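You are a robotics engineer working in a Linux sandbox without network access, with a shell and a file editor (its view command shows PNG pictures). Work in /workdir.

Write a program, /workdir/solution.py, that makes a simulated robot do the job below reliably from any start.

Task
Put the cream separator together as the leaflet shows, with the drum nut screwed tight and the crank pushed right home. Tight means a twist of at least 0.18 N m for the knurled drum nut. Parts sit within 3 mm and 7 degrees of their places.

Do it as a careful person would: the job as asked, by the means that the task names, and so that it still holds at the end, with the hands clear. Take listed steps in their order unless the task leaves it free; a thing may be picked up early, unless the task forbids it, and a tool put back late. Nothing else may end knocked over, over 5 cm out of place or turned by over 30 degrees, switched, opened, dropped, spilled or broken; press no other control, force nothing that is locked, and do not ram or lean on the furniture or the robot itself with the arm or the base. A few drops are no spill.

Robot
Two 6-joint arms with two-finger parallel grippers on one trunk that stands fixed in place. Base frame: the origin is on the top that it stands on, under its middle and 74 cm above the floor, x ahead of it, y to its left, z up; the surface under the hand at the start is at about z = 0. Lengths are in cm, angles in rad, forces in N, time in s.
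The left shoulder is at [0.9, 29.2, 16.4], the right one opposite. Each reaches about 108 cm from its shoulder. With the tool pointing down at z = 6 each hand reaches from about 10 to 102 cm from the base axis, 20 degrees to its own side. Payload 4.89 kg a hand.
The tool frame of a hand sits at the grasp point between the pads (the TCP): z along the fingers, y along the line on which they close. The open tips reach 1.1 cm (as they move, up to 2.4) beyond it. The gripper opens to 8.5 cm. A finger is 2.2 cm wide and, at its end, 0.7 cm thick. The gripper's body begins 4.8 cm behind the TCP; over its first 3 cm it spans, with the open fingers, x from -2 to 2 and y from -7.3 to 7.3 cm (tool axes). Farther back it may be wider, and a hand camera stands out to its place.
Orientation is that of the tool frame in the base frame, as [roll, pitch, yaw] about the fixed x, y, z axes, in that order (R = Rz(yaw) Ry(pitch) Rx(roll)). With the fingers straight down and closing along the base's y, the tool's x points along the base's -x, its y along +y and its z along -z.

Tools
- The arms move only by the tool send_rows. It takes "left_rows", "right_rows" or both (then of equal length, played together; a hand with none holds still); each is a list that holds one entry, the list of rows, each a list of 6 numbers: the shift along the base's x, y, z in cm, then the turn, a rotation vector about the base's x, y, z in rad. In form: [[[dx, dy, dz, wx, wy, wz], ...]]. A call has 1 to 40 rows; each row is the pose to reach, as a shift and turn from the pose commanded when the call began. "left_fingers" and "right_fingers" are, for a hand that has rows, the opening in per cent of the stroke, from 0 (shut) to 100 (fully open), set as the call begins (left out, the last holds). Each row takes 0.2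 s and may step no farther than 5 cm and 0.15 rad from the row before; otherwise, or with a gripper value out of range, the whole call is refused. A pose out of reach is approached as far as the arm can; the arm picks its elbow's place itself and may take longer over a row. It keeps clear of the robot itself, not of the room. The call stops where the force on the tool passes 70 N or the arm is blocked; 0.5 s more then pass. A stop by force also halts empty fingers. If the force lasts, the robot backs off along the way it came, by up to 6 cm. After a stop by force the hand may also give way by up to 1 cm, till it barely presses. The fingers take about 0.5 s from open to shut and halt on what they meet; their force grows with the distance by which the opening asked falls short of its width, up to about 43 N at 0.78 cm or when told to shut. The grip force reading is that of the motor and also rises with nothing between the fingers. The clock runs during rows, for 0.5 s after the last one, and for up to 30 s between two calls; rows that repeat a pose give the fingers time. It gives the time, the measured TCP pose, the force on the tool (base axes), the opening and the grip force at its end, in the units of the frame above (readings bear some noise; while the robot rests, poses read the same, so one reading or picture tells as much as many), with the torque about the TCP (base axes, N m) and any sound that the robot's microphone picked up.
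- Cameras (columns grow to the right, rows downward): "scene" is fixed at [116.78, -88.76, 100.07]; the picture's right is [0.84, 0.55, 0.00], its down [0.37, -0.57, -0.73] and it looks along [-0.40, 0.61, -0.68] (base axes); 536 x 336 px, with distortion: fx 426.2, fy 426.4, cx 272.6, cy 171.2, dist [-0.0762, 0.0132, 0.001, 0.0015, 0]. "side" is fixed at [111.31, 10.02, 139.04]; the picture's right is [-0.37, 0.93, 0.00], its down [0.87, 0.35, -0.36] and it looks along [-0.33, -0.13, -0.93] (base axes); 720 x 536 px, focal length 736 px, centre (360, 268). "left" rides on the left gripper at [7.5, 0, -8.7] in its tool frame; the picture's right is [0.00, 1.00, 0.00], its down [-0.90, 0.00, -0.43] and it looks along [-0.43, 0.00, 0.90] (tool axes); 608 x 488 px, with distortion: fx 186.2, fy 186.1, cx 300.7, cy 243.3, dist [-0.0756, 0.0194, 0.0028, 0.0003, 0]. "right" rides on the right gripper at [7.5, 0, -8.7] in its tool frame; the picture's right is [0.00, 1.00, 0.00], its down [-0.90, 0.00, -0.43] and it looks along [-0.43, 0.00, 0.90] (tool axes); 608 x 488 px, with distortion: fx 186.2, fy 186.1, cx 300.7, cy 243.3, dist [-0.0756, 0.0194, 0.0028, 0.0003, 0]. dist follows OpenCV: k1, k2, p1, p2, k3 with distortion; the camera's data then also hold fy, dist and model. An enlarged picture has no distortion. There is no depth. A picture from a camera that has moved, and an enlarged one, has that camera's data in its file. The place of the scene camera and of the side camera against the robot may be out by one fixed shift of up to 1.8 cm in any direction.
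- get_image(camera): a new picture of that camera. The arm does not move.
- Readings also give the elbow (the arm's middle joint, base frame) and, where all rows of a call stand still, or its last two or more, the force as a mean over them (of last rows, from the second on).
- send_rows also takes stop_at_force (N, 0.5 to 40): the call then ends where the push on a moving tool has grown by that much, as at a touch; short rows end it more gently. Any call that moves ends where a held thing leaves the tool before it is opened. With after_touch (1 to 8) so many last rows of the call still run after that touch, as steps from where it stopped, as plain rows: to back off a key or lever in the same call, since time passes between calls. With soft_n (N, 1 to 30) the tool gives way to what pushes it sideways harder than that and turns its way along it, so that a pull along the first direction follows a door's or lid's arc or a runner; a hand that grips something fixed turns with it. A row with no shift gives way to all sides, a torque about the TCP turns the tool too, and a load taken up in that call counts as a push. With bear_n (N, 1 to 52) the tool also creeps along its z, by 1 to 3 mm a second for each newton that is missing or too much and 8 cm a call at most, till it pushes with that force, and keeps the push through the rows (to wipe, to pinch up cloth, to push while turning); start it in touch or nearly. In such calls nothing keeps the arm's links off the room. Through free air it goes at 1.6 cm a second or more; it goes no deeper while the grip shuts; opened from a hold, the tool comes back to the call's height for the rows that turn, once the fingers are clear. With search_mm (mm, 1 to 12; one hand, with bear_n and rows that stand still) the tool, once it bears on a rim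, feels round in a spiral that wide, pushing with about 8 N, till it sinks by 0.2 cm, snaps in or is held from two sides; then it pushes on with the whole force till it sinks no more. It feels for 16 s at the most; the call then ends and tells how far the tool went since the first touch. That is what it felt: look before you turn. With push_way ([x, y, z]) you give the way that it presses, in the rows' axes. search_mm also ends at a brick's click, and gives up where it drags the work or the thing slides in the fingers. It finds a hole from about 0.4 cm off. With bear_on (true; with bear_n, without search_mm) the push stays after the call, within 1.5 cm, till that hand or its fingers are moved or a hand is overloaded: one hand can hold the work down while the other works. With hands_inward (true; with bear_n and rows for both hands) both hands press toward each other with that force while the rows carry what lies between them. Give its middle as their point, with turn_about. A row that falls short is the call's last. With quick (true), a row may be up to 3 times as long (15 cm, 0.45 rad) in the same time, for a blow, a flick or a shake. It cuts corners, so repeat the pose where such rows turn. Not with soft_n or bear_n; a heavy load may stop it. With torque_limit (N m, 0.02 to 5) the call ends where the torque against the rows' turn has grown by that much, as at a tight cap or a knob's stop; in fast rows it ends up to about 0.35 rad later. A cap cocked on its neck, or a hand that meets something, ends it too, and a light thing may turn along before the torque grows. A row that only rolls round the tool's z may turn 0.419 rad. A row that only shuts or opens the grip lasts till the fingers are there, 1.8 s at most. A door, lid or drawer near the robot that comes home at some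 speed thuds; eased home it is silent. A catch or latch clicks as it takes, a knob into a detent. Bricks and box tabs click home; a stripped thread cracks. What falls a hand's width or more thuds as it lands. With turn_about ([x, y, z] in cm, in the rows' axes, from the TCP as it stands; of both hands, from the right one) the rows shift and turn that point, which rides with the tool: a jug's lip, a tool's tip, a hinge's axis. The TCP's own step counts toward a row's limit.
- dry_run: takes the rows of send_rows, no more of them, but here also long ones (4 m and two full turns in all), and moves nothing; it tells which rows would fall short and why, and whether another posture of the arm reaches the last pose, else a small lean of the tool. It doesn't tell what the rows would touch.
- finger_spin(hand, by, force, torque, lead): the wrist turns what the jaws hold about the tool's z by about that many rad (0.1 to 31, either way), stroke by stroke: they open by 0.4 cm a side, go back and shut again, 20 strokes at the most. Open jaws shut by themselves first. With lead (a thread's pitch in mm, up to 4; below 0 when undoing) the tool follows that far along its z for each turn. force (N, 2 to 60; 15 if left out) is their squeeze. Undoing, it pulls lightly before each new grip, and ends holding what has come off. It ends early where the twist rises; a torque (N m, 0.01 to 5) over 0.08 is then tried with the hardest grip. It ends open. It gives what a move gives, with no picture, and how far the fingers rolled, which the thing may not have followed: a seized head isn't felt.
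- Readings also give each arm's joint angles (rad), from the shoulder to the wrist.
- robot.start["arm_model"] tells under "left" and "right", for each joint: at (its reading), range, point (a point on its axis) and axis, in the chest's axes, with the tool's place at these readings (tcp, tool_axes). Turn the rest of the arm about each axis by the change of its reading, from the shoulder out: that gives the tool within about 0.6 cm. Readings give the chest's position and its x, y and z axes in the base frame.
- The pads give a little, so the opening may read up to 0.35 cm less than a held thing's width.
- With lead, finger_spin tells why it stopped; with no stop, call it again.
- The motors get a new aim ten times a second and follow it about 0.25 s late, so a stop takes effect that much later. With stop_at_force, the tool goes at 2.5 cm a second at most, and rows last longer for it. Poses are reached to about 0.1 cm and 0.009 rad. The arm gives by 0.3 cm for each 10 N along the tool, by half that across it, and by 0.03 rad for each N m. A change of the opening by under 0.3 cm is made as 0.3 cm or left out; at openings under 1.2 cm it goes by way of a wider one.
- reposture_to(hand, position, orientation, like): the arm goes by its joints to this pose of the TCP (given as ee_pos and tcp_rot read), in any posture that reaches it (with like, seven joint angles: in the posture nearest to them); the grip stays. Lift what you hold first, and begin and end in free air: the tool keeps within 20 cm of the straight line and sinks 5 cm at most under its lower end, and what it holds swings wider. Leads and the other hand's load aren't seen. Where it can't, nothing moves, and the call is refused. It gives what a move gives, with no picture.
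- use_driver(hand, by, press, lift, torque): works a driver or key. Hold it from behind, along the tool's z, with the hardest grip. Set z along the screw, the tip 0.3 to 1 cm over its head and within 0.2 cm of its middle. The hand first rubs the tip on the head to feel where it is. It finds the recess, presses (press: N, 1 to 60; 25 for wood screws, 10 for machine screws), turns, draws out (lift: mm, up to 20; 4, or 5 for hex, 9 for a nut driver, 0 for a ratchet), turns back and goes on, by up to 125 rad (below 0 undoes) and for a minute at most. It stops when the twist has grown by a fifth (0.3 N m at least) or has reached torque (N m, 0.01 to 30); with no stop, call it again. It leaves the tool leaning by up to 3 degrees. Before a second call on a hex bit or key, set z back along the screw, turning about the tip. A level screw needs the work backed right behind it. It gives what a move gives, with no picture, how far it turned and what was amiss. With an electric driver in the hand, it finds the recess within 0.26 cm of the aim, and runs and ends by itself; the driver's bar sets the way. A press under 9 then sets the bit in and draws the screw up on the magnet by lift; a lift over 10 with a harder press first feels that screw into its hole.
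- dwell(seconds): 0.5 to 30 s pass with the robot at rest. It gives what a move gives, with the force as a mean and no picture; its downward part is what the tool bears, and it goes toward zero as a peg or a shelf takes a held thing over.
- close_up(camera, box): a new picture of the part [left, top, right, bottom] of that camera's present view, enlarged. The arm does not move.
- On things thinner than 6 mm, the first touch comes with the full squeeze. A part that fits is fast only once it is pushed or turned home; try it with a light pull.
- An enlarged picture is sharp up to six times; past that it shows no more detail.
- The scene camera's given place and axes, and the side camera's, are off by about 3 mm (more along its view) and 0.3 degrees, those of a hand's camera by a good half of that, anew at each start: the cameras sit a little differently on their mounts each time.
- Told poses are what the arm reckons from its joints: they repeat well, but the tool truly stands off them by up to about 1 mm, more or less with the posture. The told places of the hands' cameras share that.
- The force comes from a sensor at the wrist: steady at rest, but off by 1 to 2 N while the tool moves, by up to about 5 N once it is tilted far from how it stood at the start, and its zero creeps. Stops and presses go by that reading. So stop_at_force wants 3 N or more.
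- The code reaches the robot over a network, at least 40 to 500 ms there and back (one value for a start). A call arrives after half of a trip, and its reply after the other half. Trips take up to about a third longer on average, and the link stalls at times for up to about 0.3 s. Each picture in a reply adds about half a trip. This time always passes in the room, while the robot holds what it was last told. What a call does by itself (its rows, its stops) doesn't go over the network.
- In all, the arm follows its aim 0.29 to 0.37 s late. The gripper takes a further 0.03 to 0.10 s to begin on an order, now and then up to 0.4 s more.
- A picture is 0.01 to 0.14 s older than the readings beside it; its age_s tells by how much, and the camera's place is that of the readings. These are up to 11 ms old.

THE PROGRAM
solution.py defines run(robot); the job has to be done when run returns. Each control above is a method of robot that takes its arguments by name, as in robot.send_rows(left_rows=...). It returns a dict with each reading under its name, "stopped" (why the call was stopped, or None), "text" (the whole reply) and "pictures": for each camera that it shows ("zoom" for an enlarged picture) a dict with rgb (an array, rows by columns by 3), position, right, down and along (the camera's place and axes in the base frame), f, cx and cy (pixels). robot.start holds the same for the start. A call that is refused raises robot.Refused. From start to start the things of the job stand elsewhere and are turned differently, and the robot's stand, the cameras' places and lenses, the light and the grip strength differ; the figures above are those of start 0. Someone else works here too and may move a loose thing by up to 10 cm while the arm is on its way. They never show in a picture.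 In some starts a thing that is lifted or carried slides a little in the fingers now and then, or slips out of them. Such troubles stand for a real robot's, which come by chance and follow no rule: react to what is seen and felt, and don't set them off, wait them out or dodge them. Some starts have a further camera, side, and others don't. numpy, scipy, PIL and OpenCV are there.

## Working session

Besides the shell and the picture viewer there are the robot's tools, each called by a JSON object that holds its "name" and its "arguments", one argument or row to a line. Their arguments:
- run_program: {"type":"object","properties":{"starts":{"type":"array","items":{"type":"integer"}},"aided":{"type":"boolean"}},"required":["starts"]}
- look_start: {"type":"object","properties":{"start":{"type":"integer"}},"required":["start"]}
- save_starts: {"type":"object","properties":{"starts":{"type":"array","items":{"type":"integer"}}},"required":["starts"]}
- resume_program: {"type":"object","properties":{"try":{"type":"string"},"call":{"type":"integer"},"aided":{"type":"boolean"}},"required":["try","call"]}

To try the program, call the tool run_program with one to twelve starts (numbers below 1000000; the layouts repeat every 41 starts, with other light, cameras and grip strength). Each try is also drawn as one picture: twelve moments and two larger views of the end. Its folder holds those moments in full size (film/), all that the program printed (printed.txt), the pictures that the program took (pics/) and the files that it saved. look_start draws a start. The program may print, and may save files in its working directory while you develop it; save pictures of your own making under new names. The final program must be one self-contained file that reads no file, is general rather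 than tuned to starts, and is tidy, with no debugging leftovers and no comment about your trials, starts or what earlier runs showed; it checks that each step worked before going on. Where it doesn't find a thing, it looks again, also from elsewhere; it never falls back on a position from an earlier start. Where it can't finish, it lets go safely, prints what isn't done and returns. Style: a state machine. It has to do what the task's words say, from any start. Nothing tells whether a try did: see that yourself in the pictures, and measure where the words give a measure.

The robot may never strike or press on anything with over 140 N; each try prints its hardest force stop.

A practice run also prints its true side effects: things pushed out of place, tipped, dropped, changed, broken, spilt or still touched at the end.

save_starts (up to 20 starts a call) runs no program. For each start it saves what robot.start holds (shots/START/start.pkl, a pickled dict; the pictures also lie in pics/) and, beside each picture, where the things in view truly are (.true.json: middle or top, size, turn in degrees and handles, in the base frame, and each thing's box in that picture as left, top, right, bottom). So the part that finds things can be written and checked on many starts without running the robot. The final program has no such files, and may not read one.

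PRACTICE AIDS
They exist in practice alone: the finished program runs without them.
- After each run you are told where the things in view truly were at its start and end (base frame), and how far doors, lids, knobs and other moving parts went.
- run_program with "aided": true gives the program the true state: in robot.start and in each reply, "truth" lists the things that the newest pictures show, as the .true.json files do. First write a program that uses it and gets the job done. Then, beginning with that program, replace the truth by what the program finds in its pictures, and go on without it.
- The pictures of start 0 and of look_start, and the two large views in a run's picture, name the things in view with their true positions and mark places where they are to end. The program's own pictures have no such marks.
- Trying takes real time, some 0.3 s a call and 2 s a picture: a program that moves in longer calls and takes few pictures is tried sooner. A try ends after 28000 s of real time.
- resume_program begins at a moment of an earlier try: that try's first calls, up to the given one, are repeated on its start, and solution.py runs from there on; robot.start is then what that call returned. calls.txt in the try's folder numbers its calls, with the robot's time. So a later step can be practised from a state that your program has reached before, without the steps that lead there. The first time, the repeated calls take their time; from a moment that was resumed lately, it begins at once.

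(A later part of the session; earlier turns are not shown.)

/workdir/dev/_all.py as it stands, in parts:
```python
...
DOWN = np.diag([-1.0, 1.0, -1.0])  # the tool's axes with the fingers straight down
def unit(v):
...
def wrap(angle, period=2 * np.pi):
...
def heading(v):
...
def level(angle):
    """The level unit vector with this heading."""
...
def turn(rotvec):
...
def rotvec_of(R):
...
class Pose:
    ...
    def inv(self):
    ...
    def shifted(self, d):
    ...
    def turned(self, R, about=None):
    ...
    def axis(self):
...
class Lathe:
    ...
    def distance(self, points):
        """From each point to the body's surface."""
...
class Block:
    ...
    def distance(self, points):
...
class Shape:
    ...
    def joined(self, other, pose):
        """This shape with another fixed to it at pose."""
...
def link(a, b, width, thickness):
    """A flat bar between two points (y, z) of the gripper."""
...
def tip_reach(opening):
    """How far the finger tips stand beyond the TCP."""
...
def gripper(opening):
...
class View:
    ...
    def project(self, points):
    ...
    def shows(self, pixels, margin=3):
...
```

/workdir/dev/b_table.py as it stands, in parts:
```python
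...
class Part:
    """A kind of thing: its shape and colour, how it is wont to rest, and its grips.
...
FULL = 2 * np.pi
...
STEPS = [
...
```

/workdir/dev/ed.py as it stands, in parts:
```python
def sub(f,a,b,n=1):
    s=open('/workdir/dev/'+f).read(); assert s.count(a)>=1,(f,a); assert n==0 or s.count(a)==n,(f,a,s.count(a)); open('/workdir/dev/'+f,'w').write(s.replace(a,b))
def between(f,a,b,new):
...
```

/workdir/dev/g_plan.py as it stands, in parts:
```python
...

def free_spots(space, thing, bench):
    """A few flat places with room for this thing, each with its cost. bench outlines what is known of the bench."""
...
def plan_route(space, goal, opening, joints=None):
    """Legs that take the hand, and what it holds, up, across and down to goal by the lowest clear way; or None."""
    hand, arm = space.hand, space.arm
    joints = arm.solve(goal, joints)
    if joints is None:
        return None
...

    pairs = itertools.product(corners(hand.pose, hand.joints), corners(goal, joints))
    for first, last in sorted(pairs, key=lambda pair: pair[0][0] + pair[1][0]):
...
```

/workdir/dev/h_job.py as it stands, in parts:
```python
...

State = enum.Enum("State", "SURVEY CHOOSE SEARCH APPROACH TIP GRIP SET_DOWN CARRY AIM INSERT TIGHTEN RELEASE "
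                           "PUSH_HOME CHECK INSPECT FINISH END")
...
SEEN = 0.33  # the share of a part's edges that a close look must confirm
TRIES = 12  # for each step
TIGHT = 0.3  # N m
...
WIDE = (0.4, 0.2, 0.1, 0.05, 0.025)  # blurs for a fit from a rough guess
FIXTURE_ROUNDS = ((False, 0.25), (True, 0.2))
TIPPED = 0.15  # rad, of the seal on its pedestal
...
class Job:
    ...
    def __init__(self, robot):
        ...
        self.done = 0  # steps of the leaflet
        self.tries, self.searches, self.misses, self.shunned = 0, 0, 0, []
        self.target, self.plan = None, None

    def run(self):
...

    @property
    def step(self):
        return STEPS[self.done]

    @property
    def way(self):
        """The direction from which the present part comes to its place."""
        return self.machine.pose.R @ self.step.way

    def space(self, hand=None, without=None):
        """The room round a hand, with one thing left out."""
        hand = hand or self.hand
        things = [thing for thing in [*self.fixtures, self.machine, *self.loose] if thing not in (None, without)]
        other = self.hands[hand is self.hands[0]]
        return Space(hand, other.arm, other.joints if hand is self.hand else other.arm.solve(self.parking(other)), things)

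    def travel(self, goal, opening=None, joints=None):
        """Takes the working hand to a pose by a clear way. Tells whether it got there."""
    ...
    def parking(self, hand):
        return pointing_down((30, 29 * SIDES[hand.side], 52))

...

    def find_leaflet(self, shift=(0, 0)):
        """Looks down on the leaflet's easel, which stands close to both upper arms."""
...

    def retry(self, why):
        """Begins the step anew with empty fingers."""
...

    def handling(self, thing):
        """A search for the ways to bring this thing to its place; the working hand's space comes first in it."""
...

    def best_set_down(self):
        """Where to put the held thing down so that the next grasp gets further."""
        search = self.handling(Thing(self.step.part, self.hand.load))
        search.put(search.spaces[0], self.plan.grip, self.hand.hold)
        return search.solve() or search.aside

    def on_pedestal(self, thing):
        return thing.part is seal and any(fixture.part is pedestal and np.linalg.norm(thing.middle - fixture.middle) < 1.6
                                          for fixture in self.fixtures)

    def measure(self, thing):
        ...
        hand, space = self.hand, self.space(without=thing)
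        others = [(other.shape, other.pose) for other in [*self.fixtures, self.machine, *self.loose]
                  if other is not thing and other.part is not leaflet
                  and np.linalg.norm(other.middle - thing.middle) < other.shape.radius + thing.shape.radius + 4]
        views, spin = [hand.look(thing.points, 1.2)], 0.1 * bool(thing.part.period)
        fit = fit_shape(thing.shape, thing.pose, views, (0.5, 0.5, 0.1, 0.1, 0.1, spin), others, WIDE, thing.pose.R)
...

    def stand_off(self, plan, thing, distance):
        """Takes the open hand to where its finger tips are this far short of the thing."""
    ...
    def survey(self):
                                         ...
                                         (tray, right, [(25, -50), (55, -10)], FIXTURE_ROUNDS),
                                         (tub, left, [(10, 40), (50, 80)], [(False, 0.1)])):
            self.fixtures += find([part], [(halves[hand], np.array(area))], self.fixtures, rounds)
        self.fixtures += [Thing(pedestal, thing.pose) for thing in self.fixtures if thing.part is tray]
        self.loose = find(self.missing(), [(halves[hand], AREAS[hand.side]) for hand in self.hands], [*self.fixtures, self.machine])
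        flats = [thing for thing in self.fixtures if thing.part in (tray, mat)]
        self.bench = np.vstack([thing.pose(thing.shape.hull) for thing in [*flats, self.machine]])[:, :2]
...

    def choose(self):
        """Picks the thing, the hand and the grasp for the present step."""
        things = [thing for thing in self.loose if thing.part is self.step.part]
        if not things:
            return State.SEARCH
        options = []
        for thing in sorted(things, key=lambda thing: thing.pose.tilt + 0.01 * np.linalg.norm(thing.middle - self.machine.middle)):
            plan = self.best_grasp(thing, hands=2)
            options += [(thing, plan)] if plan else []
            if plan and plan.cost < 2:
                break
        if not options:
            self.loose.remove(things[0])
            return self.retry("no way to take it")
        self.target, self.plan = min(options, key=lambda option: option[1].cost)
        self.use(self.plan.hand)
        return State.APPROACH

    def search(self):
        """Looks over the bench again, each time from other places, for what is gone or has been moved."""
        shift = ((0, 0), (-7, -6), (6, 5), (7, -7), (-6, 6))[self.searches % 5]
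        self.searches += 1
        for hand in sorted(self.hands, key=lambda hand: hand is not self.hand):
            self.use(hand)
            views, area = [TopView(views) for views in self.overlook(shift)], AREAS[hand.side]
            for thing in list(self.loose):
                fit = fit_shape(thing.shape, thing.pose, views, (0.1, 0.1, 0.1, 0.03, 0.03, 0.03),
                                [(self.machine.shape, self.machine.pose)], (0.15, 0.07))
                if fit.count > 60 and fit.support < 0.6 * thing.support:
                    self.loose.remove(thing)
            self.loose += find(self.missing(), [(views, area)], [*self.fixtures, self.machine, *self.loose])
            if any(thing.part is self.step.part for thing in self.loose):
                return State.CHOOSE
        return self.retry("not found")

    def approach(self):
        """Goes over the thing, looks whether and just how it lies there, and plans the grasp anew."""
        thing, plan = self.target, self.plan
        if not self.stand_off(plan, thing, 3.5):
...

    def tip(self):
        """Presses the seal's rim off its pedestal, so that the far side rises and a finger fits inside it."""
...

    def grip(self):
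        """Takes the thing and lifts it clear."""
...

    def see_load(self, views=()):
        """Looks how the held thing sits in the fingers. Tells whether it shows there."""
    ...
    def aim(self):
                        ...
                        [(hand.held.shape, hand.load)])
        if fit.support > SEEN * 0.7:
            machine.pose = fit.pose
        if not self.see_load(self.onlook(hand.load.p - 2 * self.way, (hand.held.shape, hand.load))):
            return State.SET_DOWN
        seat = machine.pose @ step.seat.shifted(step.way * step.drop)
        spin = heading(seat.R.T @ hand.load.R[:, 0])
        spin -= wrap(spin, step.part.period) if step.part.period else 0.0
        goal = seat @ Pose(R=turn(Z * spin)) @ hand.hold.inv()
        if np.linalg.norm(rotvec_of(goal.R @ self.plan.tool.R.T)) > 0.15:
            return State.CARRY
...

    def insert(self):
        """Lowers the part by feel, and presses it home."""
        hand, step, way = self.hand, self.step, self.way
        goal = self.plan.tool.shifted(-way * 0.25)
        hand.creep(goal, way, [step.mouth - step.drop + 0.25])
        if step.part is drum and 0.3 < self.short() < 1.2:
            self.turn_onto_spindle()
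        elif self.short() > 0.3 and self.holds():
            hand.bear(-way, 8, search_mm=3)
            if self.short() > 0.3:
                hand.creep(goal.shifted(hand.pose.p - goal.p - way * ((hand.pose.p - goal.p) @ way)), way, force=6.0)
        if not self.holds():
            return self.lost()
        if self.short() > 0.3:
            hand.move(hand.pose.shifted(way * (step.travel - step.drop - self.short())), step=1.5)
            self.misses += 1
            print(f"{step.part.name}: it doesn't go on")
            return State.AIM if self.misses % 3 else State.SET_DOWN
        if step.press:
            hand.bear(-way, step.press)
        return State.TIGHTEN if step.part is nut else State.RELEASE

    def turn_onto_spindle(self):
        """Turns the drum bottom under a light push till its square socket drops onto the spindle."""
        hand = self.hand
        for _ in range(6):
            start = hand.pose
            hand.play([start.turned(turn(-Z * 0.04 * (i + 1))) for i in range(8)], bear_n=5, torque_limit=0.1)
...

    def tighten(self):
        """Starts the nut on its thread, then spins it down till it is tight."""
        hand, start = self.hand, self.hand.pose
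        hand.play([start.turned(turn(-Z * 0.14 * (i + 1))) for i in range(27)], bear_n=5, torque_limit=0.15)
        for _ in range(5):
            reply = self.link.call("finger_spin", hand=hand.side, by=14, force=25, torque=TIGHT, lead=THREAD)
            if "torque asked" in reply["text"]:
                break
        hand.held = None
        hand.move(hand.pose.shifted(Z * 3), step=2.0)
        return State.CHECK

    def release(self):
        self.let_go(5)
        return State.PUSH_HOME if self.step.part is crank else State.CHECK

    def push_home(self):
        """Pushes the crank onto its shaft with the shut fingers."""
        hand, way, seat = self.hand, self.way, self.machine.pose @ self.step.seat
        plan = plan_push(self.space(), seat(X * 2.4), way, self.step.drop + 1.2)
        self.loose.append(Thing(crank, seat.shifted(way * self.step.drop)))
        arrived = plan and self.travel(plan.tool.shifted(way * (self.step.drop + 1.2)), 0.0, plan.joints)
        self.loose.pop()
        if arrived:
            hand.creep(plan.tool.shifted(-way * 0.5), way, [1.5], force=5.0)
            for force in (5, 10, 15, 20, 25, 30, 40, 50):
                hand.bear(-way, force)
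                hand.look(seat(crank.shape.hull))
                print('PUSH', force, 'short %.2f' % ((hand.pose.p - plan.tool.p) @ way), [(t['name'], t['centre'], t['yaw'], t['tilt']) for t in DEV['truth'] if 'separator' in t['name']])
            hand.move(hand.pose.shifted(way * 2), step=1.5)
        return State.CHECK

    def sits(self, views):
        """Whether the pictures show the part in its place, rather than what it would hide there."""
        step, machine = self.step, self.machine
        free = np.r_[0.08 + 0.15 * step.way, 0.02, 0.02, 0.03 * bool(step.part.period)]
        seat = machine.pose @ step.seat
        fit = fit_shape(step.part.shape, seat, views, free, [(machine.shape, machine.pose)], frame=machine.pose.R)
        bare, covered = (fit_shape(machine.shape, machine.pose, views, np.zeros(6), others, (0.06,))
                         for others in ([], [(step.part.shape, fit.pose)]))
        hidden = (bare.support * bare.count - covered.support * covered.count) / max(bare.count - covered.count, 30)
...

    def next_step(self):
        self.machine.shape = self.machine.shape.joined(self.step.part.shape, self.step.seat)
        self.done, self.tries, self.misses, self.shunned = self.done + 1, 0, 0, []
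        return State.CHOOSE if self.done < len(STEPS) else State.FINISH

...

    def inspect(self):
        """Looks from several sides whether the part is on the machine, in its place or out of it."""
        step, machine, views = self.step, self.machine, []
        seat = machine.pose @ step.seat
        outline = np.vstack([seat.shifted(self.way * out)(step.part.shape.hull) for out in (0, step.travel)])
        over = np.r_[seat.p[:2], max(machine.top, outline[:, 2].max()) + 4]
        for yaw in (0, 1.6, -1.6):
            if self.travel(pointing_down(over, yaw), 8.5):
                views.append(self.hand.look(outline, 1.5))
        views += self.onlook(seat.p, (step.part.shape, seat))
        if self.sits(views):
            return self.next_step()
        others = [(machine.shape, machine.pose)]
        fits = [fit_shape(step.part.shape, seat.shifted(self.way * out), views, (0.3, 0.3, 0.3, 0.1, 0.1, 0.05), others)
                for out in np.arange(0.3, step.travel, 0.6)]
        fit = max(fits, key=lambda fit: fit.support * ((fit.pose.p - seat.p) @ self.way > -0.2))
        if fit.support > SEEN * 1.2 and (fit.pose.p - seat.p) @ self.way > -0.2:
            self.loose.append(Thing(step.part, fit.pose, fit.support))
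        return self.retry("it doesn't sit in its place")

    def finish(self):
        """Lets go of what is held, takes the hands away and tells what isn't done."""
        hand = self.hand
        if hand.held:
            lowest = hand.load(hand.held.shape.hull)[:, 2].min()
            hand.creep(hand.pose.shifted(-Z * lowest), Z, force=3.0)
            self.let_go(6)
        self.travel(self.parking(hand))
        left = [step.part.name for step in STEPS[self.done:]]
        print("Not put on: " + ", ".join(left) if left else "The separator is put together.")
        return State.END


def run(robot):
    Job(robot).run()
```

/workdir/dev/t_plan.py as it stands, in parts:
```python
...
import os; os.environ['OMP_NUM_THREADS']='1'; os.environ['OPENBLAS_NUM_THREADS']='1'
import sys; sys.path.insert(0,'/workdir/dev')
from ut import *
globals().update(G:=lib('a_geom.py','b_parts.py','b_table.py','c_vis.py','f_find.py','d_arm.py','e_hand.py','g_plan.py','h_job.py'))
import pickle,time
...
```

```bash
cd /workdir/dev; cat > /tmp/e2.py <<'EOF'
import sys; sys.path.insert(0,'/workdir/dev')
from ed import *
f='g_plan.py'
sub(f,'''def free_spots(space''','''def plan_drag(space, thing, bench, shunned):
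    """How to set the shut fingers on a thing, and the level direction in which it has most room; or None.

    Directions like a shunned one count for less.
    """
    points, inward = thing.points, unit(np.r_[bench.mean(axis=0) - thing.middle[:2], 0])

    def freedom(way):
        room = sum(space.tree.query(points[::3] + way * d, distance_upper_bound=2)[0].clip(0, 2).min() for d in (1, 2.5, 4))
        return room + way @ inward - 2 * sum(way @ other > 0.7 for other in shunned)

    way = max((level(angle) for angle in np.arange(12) * FULL / 12), key=freedom)
    aim, plans = thing.middle + 0.3 * thing.shape.radius * way, []
    for point in sorted(points[::max(len(points) // 60, 1)], key=lambda point: np.linalg.norm((point - aim)[:2])):
        top = points[np.linalg.norm((points - point)[:, :2], axis=1) < 1.0, 2].max()
        for yaw in np.arange(-3, 5) * np.pi / 4:
            tool = pointing_down(np.r_[point[:2], top + tip_reach(0.0)], yaw)
            own = gripper(0.0).distance(tool.shifted(Z * 0.6), points).min()
            posture = own > 0.2 and space.gripper_room(tool, 0.0) > 0.3 and space.posture(tool, [4 * Z, 4 * way])
            if posture:
                room = min(space.gripper_room(tool.shifted(way * d), 0.0) for d in (0, 2, 4))
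                plans.append(Plan(posture[1] + crowding(room, 1) + 0.1 * abs(yaw), space.hand, tool, posture[0]))
        if plans:
            return min(plans, key=lambda plan: plan.cost), way
    return None


def free_spots(space''')

f='h_job.py'
between(f,'State = enum.Enum','SIDES =','''State = enum.Enum("State", "SURVEY CHOOSE APPROACH TIP DRAG GRIP CARRY SET_DOWN AIM INSERT TIGHTEN RELEASE PUSH_HOME "
                           "CHECK INSPECT HUNT SEARCH FIND_STAND FINISH END")

''')
sub(f,'TRIES = 12  # for each step','''TRIES = 24  # for each step
AROUND = np.array([[-1, -1], [1, 1]])  # the corners of a square''')
sub(f,'FIXTURE_ROUNDS = ((False, 0.25), (True, 0.2))','FIXTURE_ROUNDS = ((0.25, np.arange(-7.5, 8, 1.5)), (0.2, np.arange(-40, 41, 2)))')
sub(f,'[(False, 0.1)]','[(0.1, FIXTURE_ROUNDS[0][1])]')
sub(f,'''        self.tries, self.searches, self.misses, self.shunned = 0, 0, 0, []
        self.target, self.plan = None, None
''','''        self.tries, self.searches, self.misses = 0, 0, 0
        self.shunned, self.dragged = [], []  # poses of the tool that failed, and directions in which the part was dragged
        self.target, self.plan = None, None
        self.spot = None  # where the part was last known to be
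        self.tight = False
''')
between(f,'    def space(self','    def travel(','''    @property
    def drop(self):
        """How far short of its place the held part is let go."""
        return self.step.drop + self.plan.grip.drop

    @property
    def known(self):
        return [thing for thing in [*self.fixtures, self.machine, *self.loose] if thing]

    def space(self, hand=None, without=None):
        """The room round a hand, with one thing left out."""
        hand = hand or self.hand
        other = self.hands[hand is self.hands[0]]
        return Space(hand, other.arm, other.joints if hand is self.hand else other.arm.solve(self.parking(other)),
                     [thing for thing in self.known if thing is not without])

''')
sub(f,'''    def find_leaflet(self''','''    def look_round(self, points, height):
        """Pictures of these points from three sides, with the hand as little over this height as there is room for."""
        middle, views = (points.min(axis=0) + points.max(axis=0)) / 2 * [1, 1, 0], []
        if not self.hand.held:
            self.use(min(self.hands, key=lambda hand: abs(np.linalg.norm(middle - hand.arm.points[0]) - 50) - 25 * (hand is self.hand)))
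        hand, space = self.hand, self.space()
        body = np.vstack([gripper(8.5).points[::7], *([hand.hold(hand.held.shape.hull)] if hand.held else [])])
        inward = unit((hand.arm.points[0] - middle) * [1, 1, 0])
        for side in np.array([-2, 0, 2]) * np.sign(-wrap(hand.pose.yaw - np.pi) + 1e-6):
            for back, rise, more in itertools.product((0, 8, -8, 16), (0, 4, 9, 15), (0, -0.5, 0.5)):
                place = pointing_down(middle + back * inward + Z * (height + rise), side + more)
                posture = space.room(place(body)) > 1.5 and space.posture(place, [])
                if posture and self.travel(place, None if hand.held else 8.5, posture[0]):
                    views.append(hand.look(points))
                    break
        return views

    def find_leaflet(self''')
between(f,'    def retry(self','    def handling(','''    def retry(self, why, state=State.CHOOSE):
        """Begins the step anew with empty fingers."""
        print(f"{self.step.part.name}: {why}")
        self.hand.held = None
        self.tries += 1
        return state if self.tries < TRIES else State.FINISH

    def holds(self):
        """Whether the fingers still stand as wide as the part."""
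        hand, grip = self.hand, self.plan.grip
        if hand.slipped:
            hand.slipped = False
            hand.fingers(grip.ask)
        return abs(hand.opening - grip.width) < 0.3

    def lost(self, in_the_air=True):
        """What to do when the fingers no longer hold the part as they took it."""
        hand = self.hand
        if in_the_air and hand.opening > self.plan.grip.ask + 0.15:
            return State.SET_DOWN
        self.spot = hand.load(self.step.part.shape.middle)
        self.let_go(4)
        near = np.linalg.norm((self.spot - self.machine.pose(self.step.seat.p))[:2]) < 6
        return self.retry("it has left the fingers", State.INSPECT if near else State.HUNT)

    def engaged(self, thing):
        """Whether a thing has got hold of its place on the machine, or is just about to."""
        step, pose = self.step, self.machine.pose.inv() @ thing.pose
        out = (pose.p - step.seat.p) @ step.way
        return (out < step.mouth - 0.1 and np.linalg.norm(pose.p - step.seat.p - out * step.way) < 0.5
                and pose.tilt < 0.25 and (not thing.part.period or abs(wrap(pose.yaw - step.seat.yaw)) < 0.3))

''')
between(f,'    def best_set_down(','    def on_pedestal(','''    def best_set_down(self):
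        """Where to put the held thing down so that the next grasp gets further; else, where to put it down at all."""
        hand, grip = self.hand, self.plan.grip
        search, shape = self.handling(Thing(self.step.part, hand.load)), self.step.part.shape
        search.put(search.spaces[0], grip, hand.hold)
        poses = [resting(shape, turn(Z * yaw) @ DOWN @ hand.hold.R, 1.0) for yaw in np.arange(8) * FULL / 8]
        poses = [pose.shifted(spot - pose(shape.middle) * [1, 1, 0]) for pose in poses for spot, _ in search.spots]
        return search.solve() or search.aside or plan_release(search.spaces[0], grip, hand.hold, poses, 3 * Z, hand.joints)

''')
sub(f,'''        others = [(other.shape, other.pose) for other in [*self.fixtures, self.machine, *self.loose]
                  if other is not thing and other.part is not leaflet
                  and np.linalg.norm(other.middle - thing.middle) < other.shape.radius + thing.shape.radius + 4]
        views, spin =''','''        others = beside(thing, self.known)
        views, spin =''')
sub(f,'''    def stand_off(self''','''    def recheck(self, sights):
        """Follows the known loose things that have been shifted a little, and forgets those that are gone."""
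        for thing in list(self.loose):
            views = [view for view in itertools.chain(*sights) if view.shows(view.project(thing.pose(thing.shape.hull))).all()]
            fit = fit_shape(thing.shape, thing.pose, views, (0.03, 0.03, 0.03, 0.01, 0.01, 0.01), beside(thing, self.known), (0.07,))
            if fit.count > 60 and fit.support < SEEN * 0.8:
                if settle(thing, views, self.known, WIDE[:4]).support < SEEN * 1.2:
                    self.loose.remove(thing)

    def gather(self, part, sights, area):
        """Looks for a part in an area, however it lies, and makes sure of it from close by. Tells whether it is there."""
        for thing in locate(part, sights, area, self.known)[:3] if sights else ():
            if thing.support > SEEN * 0.6:
                self.loose.append(thing)
                views = self.look_round(thing.points, thing.top + 5)
                if settle(thing, views, self.known, WIDE).support > SEEN:
                    return True
                self.loose.remove(thing)
        return False

    def stand_off(self''')
sub(f,'''        self.loose = find(self.missing(), [(halves[hand], AREAS[hand.side]) for hand in self.hands], [*self.fixtures, self.machine])
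''','''        self.loose = find(self.missing(), [(halves[hand], AREAS[hand.side]) for hand in self.hands], self.known)
        for hand in self.hands:
            for part in self.missing():
                self.gather(part, sights[hand], AREAS[hand.side])
''')
between(f,'    def choose(self','    def tip(self','''    def choose(self):
        """Picks the thing, the hand and the grasp for the present step."""
        things = [thing for thing in self.loose if thing.part is self.step.part]
        if not things:
            return State.SEARCH
        on_machine = [thing for thing in things if self.machine.shape.distance(self.machine.pose, thing.points[::5]).min() < 0.6]
        things, options = on_machine or things, []
        if self.step.part is crank and self.engaged(things[0]):
            self.loose.remove(things[0])
            return State.PUSH_HOME
        for thing in sorted(things, key=lambda thing: thing.pose.tilt + 0.01 * np.linalg.norm(thing.middle - self.machine.middle)):
            plan = self.best_grasp(thing, hands=2)
            options += [(thing, plan)] if plan else []
            if plan and plan.cost < 2:
                break
        if not options:
            self.target = things[0]
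            return State.DRAG
        self.target, self.plan = min(options, key=lambda option: option[1].cost)
        self.use(self.plan.hand)
        return State.APPROACH

    def approach(self):
        """Goes over the thing, looks whether and just how it lies there, and plans the grasp anew."""
        thing, plan = self.target, self.plan
        if not self.stand_off(plan, thing, 3.5):
            self.shunned.append(plan.tool)
            return self.retry("no way to it", State.CHOOSE if len(self.shunned) % 3 else State.DRAG)
        if not self.measure(thing):
            self.loose.remove(thing)
            self.spot = thing.middle
            return self.retry("it isn't where it was", State.HUNT)
        self.plan = self.best_grasp(thing)
        if self.on_pedestal(thing) and (self.plan is None or thing.pose.tilt < TIPPED):
            return State.TIP
        return State.GRIP if self.plan else self.retry("no way to take it")

''')
between(f,'    def grip(self','    def see_load(','''    def drag(self):
        """Drags a thing that the fingers can't get round toward free ground."""
        thing = self.target
        options = filter(None, [plan_drag(self.space(hand, thing), thing, self.bench, self.dragged) for hand in self.hands])
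        plan, way = min(options, key=lambda option: option[0].cost + (option[0].hand is not self.hand), default=(None, None))
        if plan:
            self.use(plan.hand)
            self.dragged.append(way)
            if self.travel(plan.tool.shifted(Z * 2.5), 0.0, plan.joints):
                hand = self.hand
                hand.creep(plan.tool.shifted(-Z * 0.8), Z, force=3.0)
                hand.play([hand.pose.shifted(way * 0.4 * (i + 1)) for i in range(10)], bear_n=4, soft_n=8)
                hand.move(hand.pose.shifted(Z * 4), step=1.5)
        self.loose.remove(thing)
        self.spot = thing.middle
        return self.retry("there is no room to take it", State.HUNT)

    def grip(self):
        """Takes the thing and lifts it clear."""
        hand, thing, plan = self.hand, self.target, self.plan
        self.loose.remove(thing)
        reached = self.reach_for(plan, thing)
        if reached:
            hand.fingers(plan.grip.ask)
        if not reached or not self.holds():
            if reached:
                self.let_go(4)
            self.loose.append(thing)
            self.shunned.append(plan.tool)
            return self.retry("the fingers missed it", State.CHOOSE if len(self.shunned) % 3 else State.DRAG)
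        hand.held, hand.hold = thing, hand.pose.inv() @ plan.tool @ plan.hold
        if thing.part is nut and self.engaged(thing):
            return State.TIGHTEN
        hand.move(hand.pose.shifted(Z * 2.5), step=1.0)
        return State.CARRY if self.holds() else self.lost(in_the_air=False)

    def carry(self):
        """Brings the part before its place, if it can go there as it is held."""
        hand, step = self.hand, self.step
        plan = plan_seating(self.space(), self.plan.grip, hand.hold, step, self.machine.pose, hand.joints)
        if plan is None:
            return State.SET_DOWN
        self.plan = plan
        arrived = self.travel(plan.tool.shifted(self.way * (step.travel - self.drop + 0.5)), joints=plan.joints)
        if not self.holds():
            return self.lost()
        return State.AIM if arrived else State.SET_DOWN

    def set_down(self):
        """Puts the part on a free spot, to take it anew. One that has slid out of its grip goes down by feel."""
        hand, thing = self.hand, self.hand.held
        plan = self.best_set_down()
        if plan is None:
            return State.FINISH
        self.travel(plan.tool.shifted(Z * (2 if self.holds() else 5)), joints=plan.joints)
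        aimed, sure = plan.tool @ hand.hold, self.holds()
        if hand.opening < plan.grip.ask + 0.15:
            return self.lost()
        sure = sure and self.see_load()
        goal = aimed @ hand.hold.inv() if sure else plan.tool
        hand.creep(goal.shifted((hand.pose.p - goal.p) * [1, 1, 0] - Z * 1.2), Z, [1.2], force=3.0)
        thing.pose, self.spot = hand.load, hand.load(thing.shape.middle)
        sure = sure and self.holds() and max(thing.pose.R[2] @ rest[2] for rest in thing.part.rests) > 0.97
        self.let_go(5)
        self.loose += [thing] * sure
        return self.retry("put down to be taken anew", State.CHOOSE if sure else State.HUNT)

''')
between(f,'        if fit.support > SEEN * 0.7:\n            machine.pose','        spin = heading(seat','''        if fit.support > SEEN * 0.7:
            machine.pose = fit.pose
        elif fit.count > 60 and self.misses % 2 == 0:
            return State.FIND_STAND
        seen = self.see_load(self.onlook(hand.load.p - 2 * self.way, (hand.held.shape, hand.load)))
        if not self.holds() or not seen:
            return self.lost()
        seat = machine.pose @ step.seat.shifted(step.way * self.drop)
''')
between(f,'    def insert(self','    def turn_onto_spindle','''    def insert(self):
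        """Lowers the part by feel, and presses it home."""
        hand, step, way = self.hand, self.step, self.way
        goal = self.plan.tool.shifted(-way * 0.25)
        hand.creep(goal, way, [step.mouth - self.drop + 0.25])
        if not self.holds():
            return self.lost(in_the_air=False)
        if step.part is drum and 0.3 < self.short() < 1.2:
            self.turn_onto_spindle()
        elif self.short() > 0.3:
            hand.bear(-way, 8, search_mm=3)
            if self.short() > 0.3 and self.holds():
                hand.creep(goal.shifted(hand.pose.p - goal.p - way * ((hand.pose.p - goal.p) @ way)), way, force=6.0)
        if not self.holds():
            return self.lost(in_the_air=False)
        if self.short() > 0.3:
            hand.move(hand.pose.shifted(way * (step.travel - self.drop - self.short())), step=1.5)
            if not self.holds():
                return self.lost(in_the_air=False)
            self.misses += 1
            print(f"{step.part.name}: it doesn't go on")
            return State.AIM if self.misses % 3 else State.SET_DOWN
        if step.press:
            hand.bear(-way, step.press)
        return State.TIGHTEN if step.part is nut else State.RELEASE

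''')
between(f,'    def tighten(self','    def next_step(','''    def tighten(self):
        """Starts the nut on its thread, takes it at its full depth, and spins it down till it is tight."""
        hand, start = self.hand, self.hand.pose
        hand.play([start.turned(turn(-Z * 0.14 * (i + 1))) for i in range(27)], bear_n=5, torque_limit=0.15)
        above = hand.pose(Z * tip_reach(hand.opening))[2] - hand.load.p[2] - 0.25
        if above > 0.1:
            hand.fingers(self.plan.grip.open)
            hand.move(hand.pose.shifted(-Z * above), step=0.5)
        for _ in range(5):
            reply = self.link.call("finger_spin", hand=hand.side, by=14, force=25, torque=TIGHT, lead=THREAD)
            self.tight = "torque asked" in reply["text"]
            if self.tight or hand.pose.p[2] + tip_reach(3.0) * hand.pose.axis[2] < self.step.seat.p[2] - 0.1:
                break
        self.let_go(3)
        return State.CHECK

    def release(self):
        self.let_go(5)
        return State.PUSH_HOME if self.step.part is crank else State.CHECK

    def push_home(self):
        """Pushes the crank onto its shaft with the shut fingers, and eases them off again."""
        way, seat, back = self.way, self.machine.pose @ self.step.seat, self.step.mouth + 0.6
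        plans = filter(None, [plan_push(self.space(hand), seat(X * 2.4), way, back) for hand in self.hands])
        plan = min(plans, key=lambda plan: plan.cost + 1.5 * (plan.hand is not self.hand), default=None)
        if plan:
            self.loose.append(Thing(crank, seat.shifted(way * self.step.drop)))
            self.use(plan.hand)
            arrived = self.travel(plan.tool.shifted(way * back), 0.0, plan.joints)
            self.loose.pop()
            if arrived:
                hand = self.hand
                hand.creep(plan.tool.shifted(-way * 0.4), way, [self.step.drop + 0.4])
                hand.bear(-way, 10)
                hand.play([hand.pose.shifted(way * out) for out in (0.05, 0.1, 0.15, 0.2, 0.3, 0.4, 0.6, 1, 1.5, 2, 2.5, 2.5)])
        return State.CHECK

    def sits(self, views):
        """Whether the pictures show the part in its place, rather than short of it, or what it would hide there."""
        step, machine = self.step, self.machine
        free = np.r_[0.08 + 0.15 * step.way, 0.02, 0.02, 0.03 * bool(step.part.period)]
        seat, others = machine.pose @ step.seat, [(machine.shape, machine.pose)]
        fits = [fit_shape(step.part.shape, seat.shifted(self.way * out), views, free, others, frame=machine.pose.R)
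                for out in (0, 0.5, 1.0)]
        fit = max(fits, key=lambda fit: fit.support + 0.02 * (fit is fits[0]))
        bare, covered = (fit_shape(machine.shape, machine.pose, views, np.zeros(6), others, (0.06,))
                         for others in ([], [(step.part.shape, fit.pose)]))
        hidden = (bare.support * bare.count - covered.support * covered.count) / max(bare.count - covered.count, 30)
        return (fit.support > max(SEEN * 0.8, hidden) and np.linalg.norm(fit.pose.p - seat.p) < 0.28
                and np.linalg.norm(rotvec_of(fit.pose.R @ seat.R.T)) < 0.1 and (self.tight or step.part is not nut))

''')
sub(f,'''        self.done, self.tries, self.misses, self.shunned = self.done + 1, 0, 0, []
''','''        self.done, self.tries, self.misses, self.shunned, self.dragged = self.done + 1, 0, 0, [], []
''')
between(f,'    def inspect(self','    def finish(self','''    def inspect(self):
        """Looks from several sides whether the part is on the machine, in its place or on its way there."""
        step, machine = self.step, self.machine
        seat = machine.pose @ step.seat
        outline = np.vstack([seat.shifted(self.way * out)(step.part.shape.hull) for out in (0, step.travel)])
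        views = self.look_round(outline, max(machine.top, outline[:, 2].max()) + 5)
        views += self.onlook(seat.p, (step.part.shape, seat))
        if self.sits(views):
            return self.next_step()
        things = [settle(Thing(step.part, seat.shifted(self.way * out)), views, self.known, WIDE[1:])
                  for out in np.arange(0.3, step.travel, 0.6)]
        thing = max(things, key=lambda thing: thing.support * ((thing.pose.p - seat.p) @ self.way > -0.2))
        if thing.support > SEEN * 1.3 and (thing.pose.p - seat.p) @ self.way > -0.2:
            self.loose.append(thing)
            return self.retry("it doesn't sit in its place")
        self.spot = seat.p
        return self.retry("it isn't in its place", State.HUNT)

    def hunt(self):
        """Looks round the spot where the part was last known to be, for it and for what it may have knocked aside."""
        part, area = self.step.part, self.spot[:2] + 13 * AROUND
        under = np.vstack([thing.points for thing in self.known if thing.part is not leaflet])
        top = under[np.linalg.norm(under[:, :2] - self.spot[:2], axis=1) < 13, 2].max(initial=0)
        corners = np.array([(x, y, z) for x in area[:, 0] for y in area[:, 1] for z in (0, 0.5 * top)])
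        sights = [[view] for view in self.look_round(corners, max(top + 12, 26))]
        before = self.missing()
        self.recheck(sights)
        for other in [part] + [other for other in set(self.missing()) if self.missing().count(other) > before.count(other)]:
            self.gather(other, sights, area)
        return State.CHOOSE

    def search(self):
        """Looks over the whole bench for the part, each time from other places."""
        shift = ((0, 0), (-7, -6), (6, 5), (7, -7), (-6, 6))[self.searches % 5]
        self.searches += 1
        for hand in sorted(self.hands, key=lambda hand: hand is not self.hand):
            self.use(hand)
            sights = self.overlook(shift)
            self.recheck(sights)
            if self.gather(self.step.part, sights, AREAS[hand.side]):
                return State.CHOOSE
        self.tries += 2
        return self.retry("not found", State.INSPECT)

    def find_stand(self):
        """Looks for the machine round its old place, where it doesn't show."""
        machine, area = self.machine, self.machine.pose.p[:2] + 12 * AROUND
        corners = np.array([(x, y, 0) for x in area[:, 0] for y in area[:, 1]])
        views = self.look_round(corners, machine.top + 16)
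        tops = [TopView([view], machine.top / 2, area + 12 * AROUND) for view in views]
        axes = [turn(Z * yaw) @ machine.pose.R for yaw in np.arange(-0.7, 0.71, 0.07)]
        poses = scan(Part("machine", machine.shape, period=FULL), tops, area, axes, (0.0,)) if views else []
        fits = [fit_shape(machine.shape, pose, views, (0.4, 0.4, 0.02, 0, 0, 0.05), blurs=WIDE) for pose in [machine.pose, *poses]]
        machine.pose = max(fits, key=lambda fit: fit.support).pose
        self.misses += 1
        return State.CARRY if self.holds() else self.lost()

''')
EOF
python3 /tmp/e2.py; ./mk.sh z_dev.py; python3 t_plan.py
```

```text
0 16s float:r1.7/0>0 crank:r5.4/24>65
3 23s cone di:l2.0/0>0 cone di:r1.9/0>0 float c:r1.0/0>0NOROUTE crank:r13.8/3>DOWN0/t90@38,-14 crank:l5.3/35>55
12 53s float:r1.6/0>0 tank:l2.5/15>15 stopper:r5.1/58>30(4s) crank:r19.8/2>DOWN0/t90@38,-9 crank:r12.0/30>DOWN61/t73@38,-9 crank:r2.4/43>30NOROUTE
7 81s cone di:r1.6/24>0 stopper:r4.8/47>45(4s) crank:r18.5/1>DOWN0/t90@48,-9 crank:r10.8/30>DOWN61/t73@48,-9 crank:l2.4/23>50
13 49s drum bo:l0.8/0>0NOROUTE seal:r4.3/45>45(3s) steel s:l3.5/0>0 float:r1.6/0>0 tank:r1.9/15>15 crank:r20.2/1>DOWN0/t90@60,1 crank:r13.7/45>DOWN48/t73@58,33 crank:l5.1/43>30
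20 30s drum bo:NONE float:l1.6/0>0 stopper:l3.3/39>45(4s) crank:r21.2/15>DOWN15/t90@53,-29 crank:r11.9/45>DOWN48/t73@53,-29 crank:r4.3/53>20NOROUTE
25 41s drum bo:l0.9/0>0NOROUTE seal:r4.2/45>45(3s) tank:l2.5/15>15(3s) stopper:r12.3/10>DOWN5/t90@44,-29 stopper:r2.4/45>45 crank:r19.5/0>DOWN0/t90@38,-9 crank:r11.9/45>DOWN48/t73@44,-29 crank:l3.5/33>40NOROUTE
28 29s drum bo:r10.7/16>DOWN55/t0@60,15 drum bo:r0.7/0>0 seal:r4.0/45>45(3s) float:r1.8/0>0 tank:l2.2/0>0 stopper:r4.1/21>65(5s) crank:l4.8/25>65
21 82s drum bo:NONE seal:r4.0/45>45(3s) float:r1.7/0>0 crank:r20.5/1>DOWN0/t90@48,-23 crank:r10.6/30>DOWN61/t73@48,-23 crank:r1.8/43>30NOROUTE
34 25s seal:r3.8/45>45(3s) float:l1.7/0>0 stopper:l12.6/4>DOWN5/t90@47,34 stopper:l2.3/35>55 crank:r4.3/35>55
31 100s drum bo:r9.3/5>DOWN45/t0@48,6 drum bo:r0.2/0>0 seal:r3.8/45>45(3s) cone di:l1.8/12>0 cone di:r1.9/12>0 stopper:r13.0/23>DOWN20/t90@54,-25 stopper:r2.3/45>45 crank:NONE(73s)
38 96s seal:r3.8/45>45(3s) float:r1.7/0>0 stopper:r3.1/34>55(4s) crank:r20.2/1>DOWN0/t90@47,-14 crank:r10.9/30>DOWN61/t73@47,-14 crank:l2.4/23>50
```

```bash
cd /workdir/dev; cat > t_route.py <<'EOF'
import sys; sys.argv=[sys.argv[0]]+sys.argv[1:]
import t_plan as T
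from t_plan import *
_pr=G['plan_route']
def pr(space,goal,opening,joints=None):
    r=_pr(space,goal,opening,joints)
    if r is None:
        hand,arm=space.hand,space.arm; j=arm.solve(goal,joints)
        print('NOROUTE',hand.side,hand.held and hand.held.part.name,np.round(hand.pose.p),np.round(hand.joints,1),'->',np.round(goal.p),None if j is None else np.round(j,1))
        if j is not None:
            body=gripper(max(opening,hand.opening)).points[::7]
            if hand.held: body=np.vstack([body,hand.hold(hand.held.shape.points[::3])])
            print('  allowed',max(space.arm_room(e)[1] for e in (hand.joints,j))+.5)
            for nm,P,seed in (('a',hand.pose,hand.joints),('b',goal,j)):
                o=[]
                for rise in (0,2,4.5,8,12,17,23,30):
                    seed=arm.solve(P.shifted(Z*rise),seed)
                    if seed is None: o.append('x'); break
                    o.append('%g:%.1f/%.1f/%.1f'%(rise,space.room(P.shifted(Z*rise)(body)),*space.arm_room(seed)))
                print('  ',nm,' '.join(o))
            for rise in (8,17,23):
                ja,jb=arm.solve(hand.pose.shifted(Z*rise),hand.joints),arm.solve(goal.shifted(Z*rise),j)
                if ja is not None and jb is not None: print('   mid',rise,' '.join('%.1f/%.1f/%.1f'%(space.room(arm.chain(q)[2](body)),*space.arm_room(q)) for q in np.linspace(ja,jb,7)[1:-1]))
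    return r
T.plan_route=pr
for n in sys.argv[1:]: job(int(n))
EOF
(python3 t_route.py 3 13 25 > /tmp/a.txt &  K=19 python3 t_route.py 12 20 21 > /tmp/b.txt; wait); cat /tmp/a.txt /tmp/b.txt | cut -c1-220
```

```text
NOROUTE right None [ 30. -29.  52.] [-0.  -0.5  1.4  1.   1.6 -0. ] -> [26. 30.  8.] [ 1.1  0.7  1.3  2.   1.6 -0.5]
  allowed 0.5
   a 0:3.0/9.6/0.0 2:3.0/9.6/0.0 4.5:3.0/9.6/0.0 8:3.0/9.6/0.0 12:3.0/9.6/0.0 17:3.0/9.6/0.0 x
   b 0:3.0/5.1/0.0 2:3.0/5.5/0.0 4.5:3.0/5.2/0.0 8:3.0/2.3/0.0 12:3.0/-0.4/0.0 17:3.0/-2.7/0.0 23:-0.5/-5.6/0.0 30:-3.0/-8.1/0.0
   mid 8 3.0/9.6/0.0 3.0/9.6/0.0 3.0/9.6/0.0 3.0/9.6/0.0 3.0/-2.0/0.0
   mid 17 3.0/9.6/0.0 3.0/9.6/0.0 3.0/9.6/0.0 3.0/9.6/0.0 0.2/-2.5/0.0
3 24s seal:r3.9/45>45(3s) cone di:l2.0/0>0 cone di:r1.9/0>0 float c:r1.0/0>0NOROUTE crank:r13.8/3>DOWN0/t90@38,-14 crank:l5.3/35>55
NOROUTE left None [30. 29. 52.] [-0.  -0.5  1.4  1.   1.6 -0. ] -> [ 22. -22.  16.] [1.1 0.5 1.5 2.  1.6 0.3]
  allowed 0.5
   a 0:3.0/9.5/0.0 2:3.0/9.5/0.0 4.5:3.0/9.5/0.0 8:3.0/9.5/0.0 12:3.0/9.5/0.0 17:3.0/9.5/0.0 x
   b 0:1.4/4.2/0.0 2:2.1/2.6/0.0 4.5:3.0/0.8/0.0 8:3.0/-0.9/0.0 12:2.8/-1.6/0.0 17:-0.6/-2.1/0.0 23:-1.0/-3.3/0.0 30:-1.6/-4.1/0.0
   mid 8 3.0/9.5/0.0 3.0/9.5/0.0 3.0/9.5/0.0 3.0/9.5/0.0 2.4/-0.8/0.0
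   mid 17 3.0/9.5/0.0 3.0/9.5/0.0 3.0/9.5/0.0 3.0/9.5/0.0 0.6/-0.9/0.0
13 54s drum bo:l0.8/0>0NOROUTE seal:r4.3/45>45(3s) steel s:l3.5/0>0 float:r1.6/0>0 tank:r1.9/15>15 crank:r20.2/1>DOWN0/t90@60,1 crank:r13.7/45>DOWN48/t73@58,33 crank:l5.1/43>30
NOROUTE left None [30. 29. 52.] [-0.  -0.5  1.4  1.   1.6 -0. ] -> [ 25. -24.  16.] [ 1.1  0.5  1.4  1.9  1.6 -0.5]
  allowed 0.5
   a 0:3.0/9.3/0.0 2:3.0/9.3/0.0 4.5:3.0/9.3/0.0 8:3.0/9.3/0.0 12:3.0/9.3/0.0 17:3.0/9.3/0.0 x
   b 0:3.0/2.8/0.0 2:3.0/1.0/0.0 4.5:3.0/-1.2/0.0 8:3.0/-3.6/0.0 12:2.8/-4.3/0.0 17:-0.2/-5.2/0.0 23:-2.6/-5.2/0.0 30:-3.3/-5.4/0.0
   mid 8 3.0/9.3/0.0 3.0/9.3/0.0 3.0/9.3/0.0 3.0/9.3/0.0 3.0/-0.5/0.0
   mid 17 3.0/9.3/0.0 3.0/9.3/0.0 3.0/9.3/0.0 3.0/9.3/0.0 1.5/-0.5/0.0
NOROUTE left crank [ 40. -30.   6.] [1.1 0.8 1.3 2.4 2.1 1. ] -> [44. 22.  9.] [-0.2 -0.   2.5  2.5  0.9  1.5]
  allowed 0.5
   a 0:2.5/2.2/0.0 2:3.0/2.7/0.0 4.5:3.0/3.2/0.0 8:3.0/3.9/0.0 12:3.0/3.6/0.0 17:3.0/-0.4/0.0 23:0.9/-3.3/0.0 30:-2.9/-6.1/0.0
   b 0:1.4/9.3/0.0 2:1.5/9.3/0.0 4.5:2.9/9.3/0.0 8:3.0/9.3/0.0 12:3.0/9.3/0.0 17:3.0/9.3/0.0 23:3.0/9.3/0.0 30:3.0/9.3/0.0
   mid 8 3.0/5.8/0.0 2.1/3.5/0.0 0.0/-1.0/0.0 0.1/0.8/0.0 2.3/6.9/0.0
   mid 17 3.0/2.6/0.0 3.0/9.3/0.0 0.1/8.1/0.0 0.1/9.3/0.0 1.5/9.3/0.0
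   mid 23 3.0/0.6/0.0 3.0/9.3/0.0 0.5/9.3/0.0 0.4/9.3/0.0 3.0/9.3/0.0
25 41s drum bo:l0.9/0>0NOROUTE seal:r4.2/45>45(3s) tank:l2.5/15>15(3s) stopper:r12.3/10>DOWN5/t90@44,-29 stopper:r2.4/45>45 crank:r19.5/0>DOWN0/t90@38,-9 crank:r11.9/45>DOWN48/t73@44,-29 crank:l3.5/33>40NOROUTE
NOROUTE right crank [36. -6.  6.] [ 0.9  0.4  2.   2.   2.3 -1.1] -> [45. 22.  9.] [0.9 1.  0.6 1.2 1.9 2.6]
  allowed 0.5
   a 0:2.5/4.4/0.0 2:3.0/4.4/0.0 4.5:3.0/4.0/0.0 8:3.0/3.5/0.0 12:2.2/4.3/0.0 17:3.0/7.2/0.0 23:3.0/7.3/0.0 30:3.0/6.0/0.0
   b 0:1.4/2.2/0.0 2:1.5/2.3/0.0 4.5:2.9/2.3/0.0 8:3.0/2.2/0.0 x
   mid 8 0.1/-1.1/0.0 0.1/-0.9/0.0 0.1/1.9/0.0 0.1/3.1/0.0 1.9/3.4/0.0
12 50s crank:r19.9/2>DOWN0/t90@38,-9 crank:r12.0/30>DOWN61/t73@38,-9 crank:r2.4/43>30NOROUTE
NOROUTE right crank [ 58. -30.   6.] [-0.   0.8  1.2  1.1  1.6 -0. ] -> [55. 19.  9.] [0.8 1.  0.8 1.5 1.8 2.4]
  allowed 0.5
   a 0:2.5/7.2/0.0 2:3.0/9.2/0.0 4.5:3.0/9.6/0.0 8:3.0/9.6/0.0 12:3.0/9.6/0.0 17:3.0/9.6/0.0 23:3.0/9.6/0.0 30:3.0/9.6/0.0
   b 0:1.4/3.8/0.0 2:1.5/4.1/0.0 4.5:2.9/4.3/0.0 8:3.0/4.3/0.0 12:3.0/3.8/0.0 x
   mid 8 3.0/9.6/0.0 3.0/9.6/0.0 0.2/4.8/0.0 0.0/0.5/0.0 0.1/2.4/0.0
20 16s crank:r20.7/15>DOWN15/t90@53,-29 crank:r11.9/45>DOWN48/t73@53,-29 crank:r4.3/53>20NOROUTE
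NOROUTE right crank [ 58. -46.   6.] [-0.4  0.6  1.5  1.4  1.5  0.1] -> [54.  9.  9.] [0.8 0.8 1.1 1.5 2.  2.4]
  allowed 0.5
   a 0:2.5/4.7/0.0 2:3.0/4.7/0.0 4.5:3.0/9.6/0.0 8:3.0/9.6/0.0 12:3.0/9.6/0.0 17:3.0/9.6/0.0 23:3.0/9.6/0.0 30:3.0/9.6/0.0
   b 0:0.8/4.2/0.0 2:1.5/4.5/0.0 4.5:2.9/4.8/0.0 8:3.0/5.2/0.0 12:3.0/5.5/0.0 17:3.0/5.4/0.0 23:3.0/4.5/0.0 x
   mid 8 3.0/9.6/0.0 3.0/4.4/0.0 2.2/4.1/0.0 0.0/1.7/0.0 0.1/2.7/0.0
   mid 17 3.0/9.6/0.0 3.0/9.6/0.0 3.0/4.6/0.0 0.1/4.5/0.0 0.1/4.6/0.0
   mid 23 3.0/9.6/0.0 3.0/9.6/0.0 3.0/4.4/0.0 0.1/4.0/0.0 0.1/3.9/0.0
21 42s crank:r18.6/1>DOWN0/t90@48,-23 crank:r10.9/30>DOWN61/t73@54,-43 crank:r2.2/43>30NOROUTE
```

```bash
cd /workdir/dev; cat > /tmp/e3.py <<'EOF'
import sys; sys.path.insert(0,'/workdir/dev')
from ed import *
f='g_plan.py'
s=open('/workdir/dev/'+f).read()
i=s.index('    pairs = itertools.product(corners(')
s=s[:i]+'''    def detours(pairs):
        chance = np.random.default_rng(0)
        for spread in np.linspace(0.1, 0.6, 400 if pairs else 0):
            first, last = pairs[chance.integers(len(pairs))]
            via = first[2] + chance.uniform(0.2, 0.8) * (last[2] - first[2]) + chance.normal(0, spread, 6) * [1, 1, 1, 1, 0.5, 0.5]
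            pose = arm.chain(via)[2]
            if lean_of(pose) < STEEPEST and arm.solve(pose, via) is not None and space.room(pose(body)) > 2.5:
                yield first, (0, pose, via), last

    pairs = sorted(itertools.product(corners(hand.pose, hand.joints), corners(goal, joints)), key=lambda pair: pair[0][0] + pair[1][0])
    for stops in itertools.chain(pairs, detours(pairs)):
        paths = list(itertools.takewhile(bool, itertools.starmap(across, zip(stops, stops[1:]))))
        if len(paths) == len(stops) - 1:
            return [stops[0][1]] * (stops[0][0] > 0) + paths + [goal] * (stops[-1][0] > 0)
    return None
'''
open('/workdir/dev/'+f,'w').write(s)
sub(f,'''by the lowest clear way; or None."""''','''by the lowest clear way; or None.

    Where no straight way across is clear, it goes round.
    """''')
sub('h_job.py','(30, 29 * SIDES[hand.side], 52)','(29, 29 * SIDES[hand.side], 60)')
EOF
python3 /tmp/e3.py; (python3 t_route.py 3 13 25 > /tmp/a.txt &  K=19 python3 t_route.py 12 20 21 > /tmp/b.txt; wait); cat /tmp/a.txt /tmp/b.txt | cut -c1-220
cat > t_crank.py <<'EOF'
from t_plan import *
n=int(sys.argv[1]); J=make(n)
for s in STEPS[:19]:
    J.machine.shape=J.machine.shape.joined(s.part.shape,s.seat); J.loose.remove([t for t in J.loose if t.part is s.part][0]); J.done+=1
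seat=J.machine.pose@J.step.seat; print('stand',np.round(J.machine.pose.p),np.degrees(J.machine.pose.yaw),'seat',np.round(seat.p))
t=J.loose[0]; print([(f.part.name,np.round(f.pose.p)) for f in J.fixtures],np.round(t.pose.p))
for h in J.hands:
    sp=J.space(h,t)
    for gi,g in enumerate(crank.grips):
        ok=[]
        for c,loc in g.holds:
            p=plan_seating(sp,g,loc.inv(),J.step,J.machine.pose,h.joints)
            if p: ok.append('%.1f/%.0f'%(p.cost,np.degrees(lean_of(p.tool))))
        print(h.side,gi,len(g.holds),ok[:8])
    print('push',(p:=plan_push(sp,seat(X*2.4),J.way,2.7)) and p.cost)
EOF
python3 t_crank.py 31
```

```text
3 25s cone di:l2.0/0>0 cone di:r1.9/0>0 crank:r13.8/3>DOWN0/t90@38,-14 crank:l5.4/35>55
13 55s seal:r4.3/45>45(4s) steel s:l3.5/0>0 float:r1.6/0>0 tank:r1.9/15>15 crank:r20.2/1>DOWN0/t90@60,1 crank:r13.7/45>DOWN48/t73@58,33 crank:l5.1/43>30
25 42s seal:r4.2/45>45(4s) float:r1.5/0>0 tank:l2.5/15>15(4s) stopper:r12.4/10>DOWN5/t90@44,-29 stopper:r2.4/45>45 crank:r19.6/0>DOWN0/t90@38,-9 crank:r11.9/45>DOWN48/t73@44,-29 crank:l3.6/33>40
12 40s crank:r19.9/2>DOWN0/t90@38,-9 crank:r12.0/30>DOWN61/t73@38,-9 crank:r2.4/43>30
20 19s crank:r20.6/15>DOWN15/t90@53,-29 crank:r11.9/45>DOWN48/t73@53,-29 crank:r4.3/53>20(5s)
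21 41s crank:r18.6/1>DOWN0/t90@48,-23 crank:r10.9/30>DOWN61/t73@54,-43 crank:r2.2/43>30
stand [60. 15.  0.] 0.04330203742013287 seat [69. 15.  8.]
[('leaflet', array([37., 13.,  0.])), ('tray', array([ 44., -20.,   0.])), ('mat', array([57., 45.,  0.])), ('pedestal', array([ 44., -20.,   0.])), ('tub', array([33., 68.,  0.]))] [55. -7.  2.]
right 0 24 []
right 1 48 ['2.1/55', '1.0/55', '1.0/55', '2.0/55', '1.5/65', '1.5/65']
right 2 48 ['2.5/55', '1.0/55', '1.0/55', '2.4/55', '2.3/65', '1.6/65', '1.7/65']
right 3 108 []
right 4 108 []
right 5 84 []
push 1.8674184563152094
left 0 24 ['4.0/10']
left 1 48 []
left 2 48 []
left 3 108 []
left 4 108 []
left 5 84 []
push None
```

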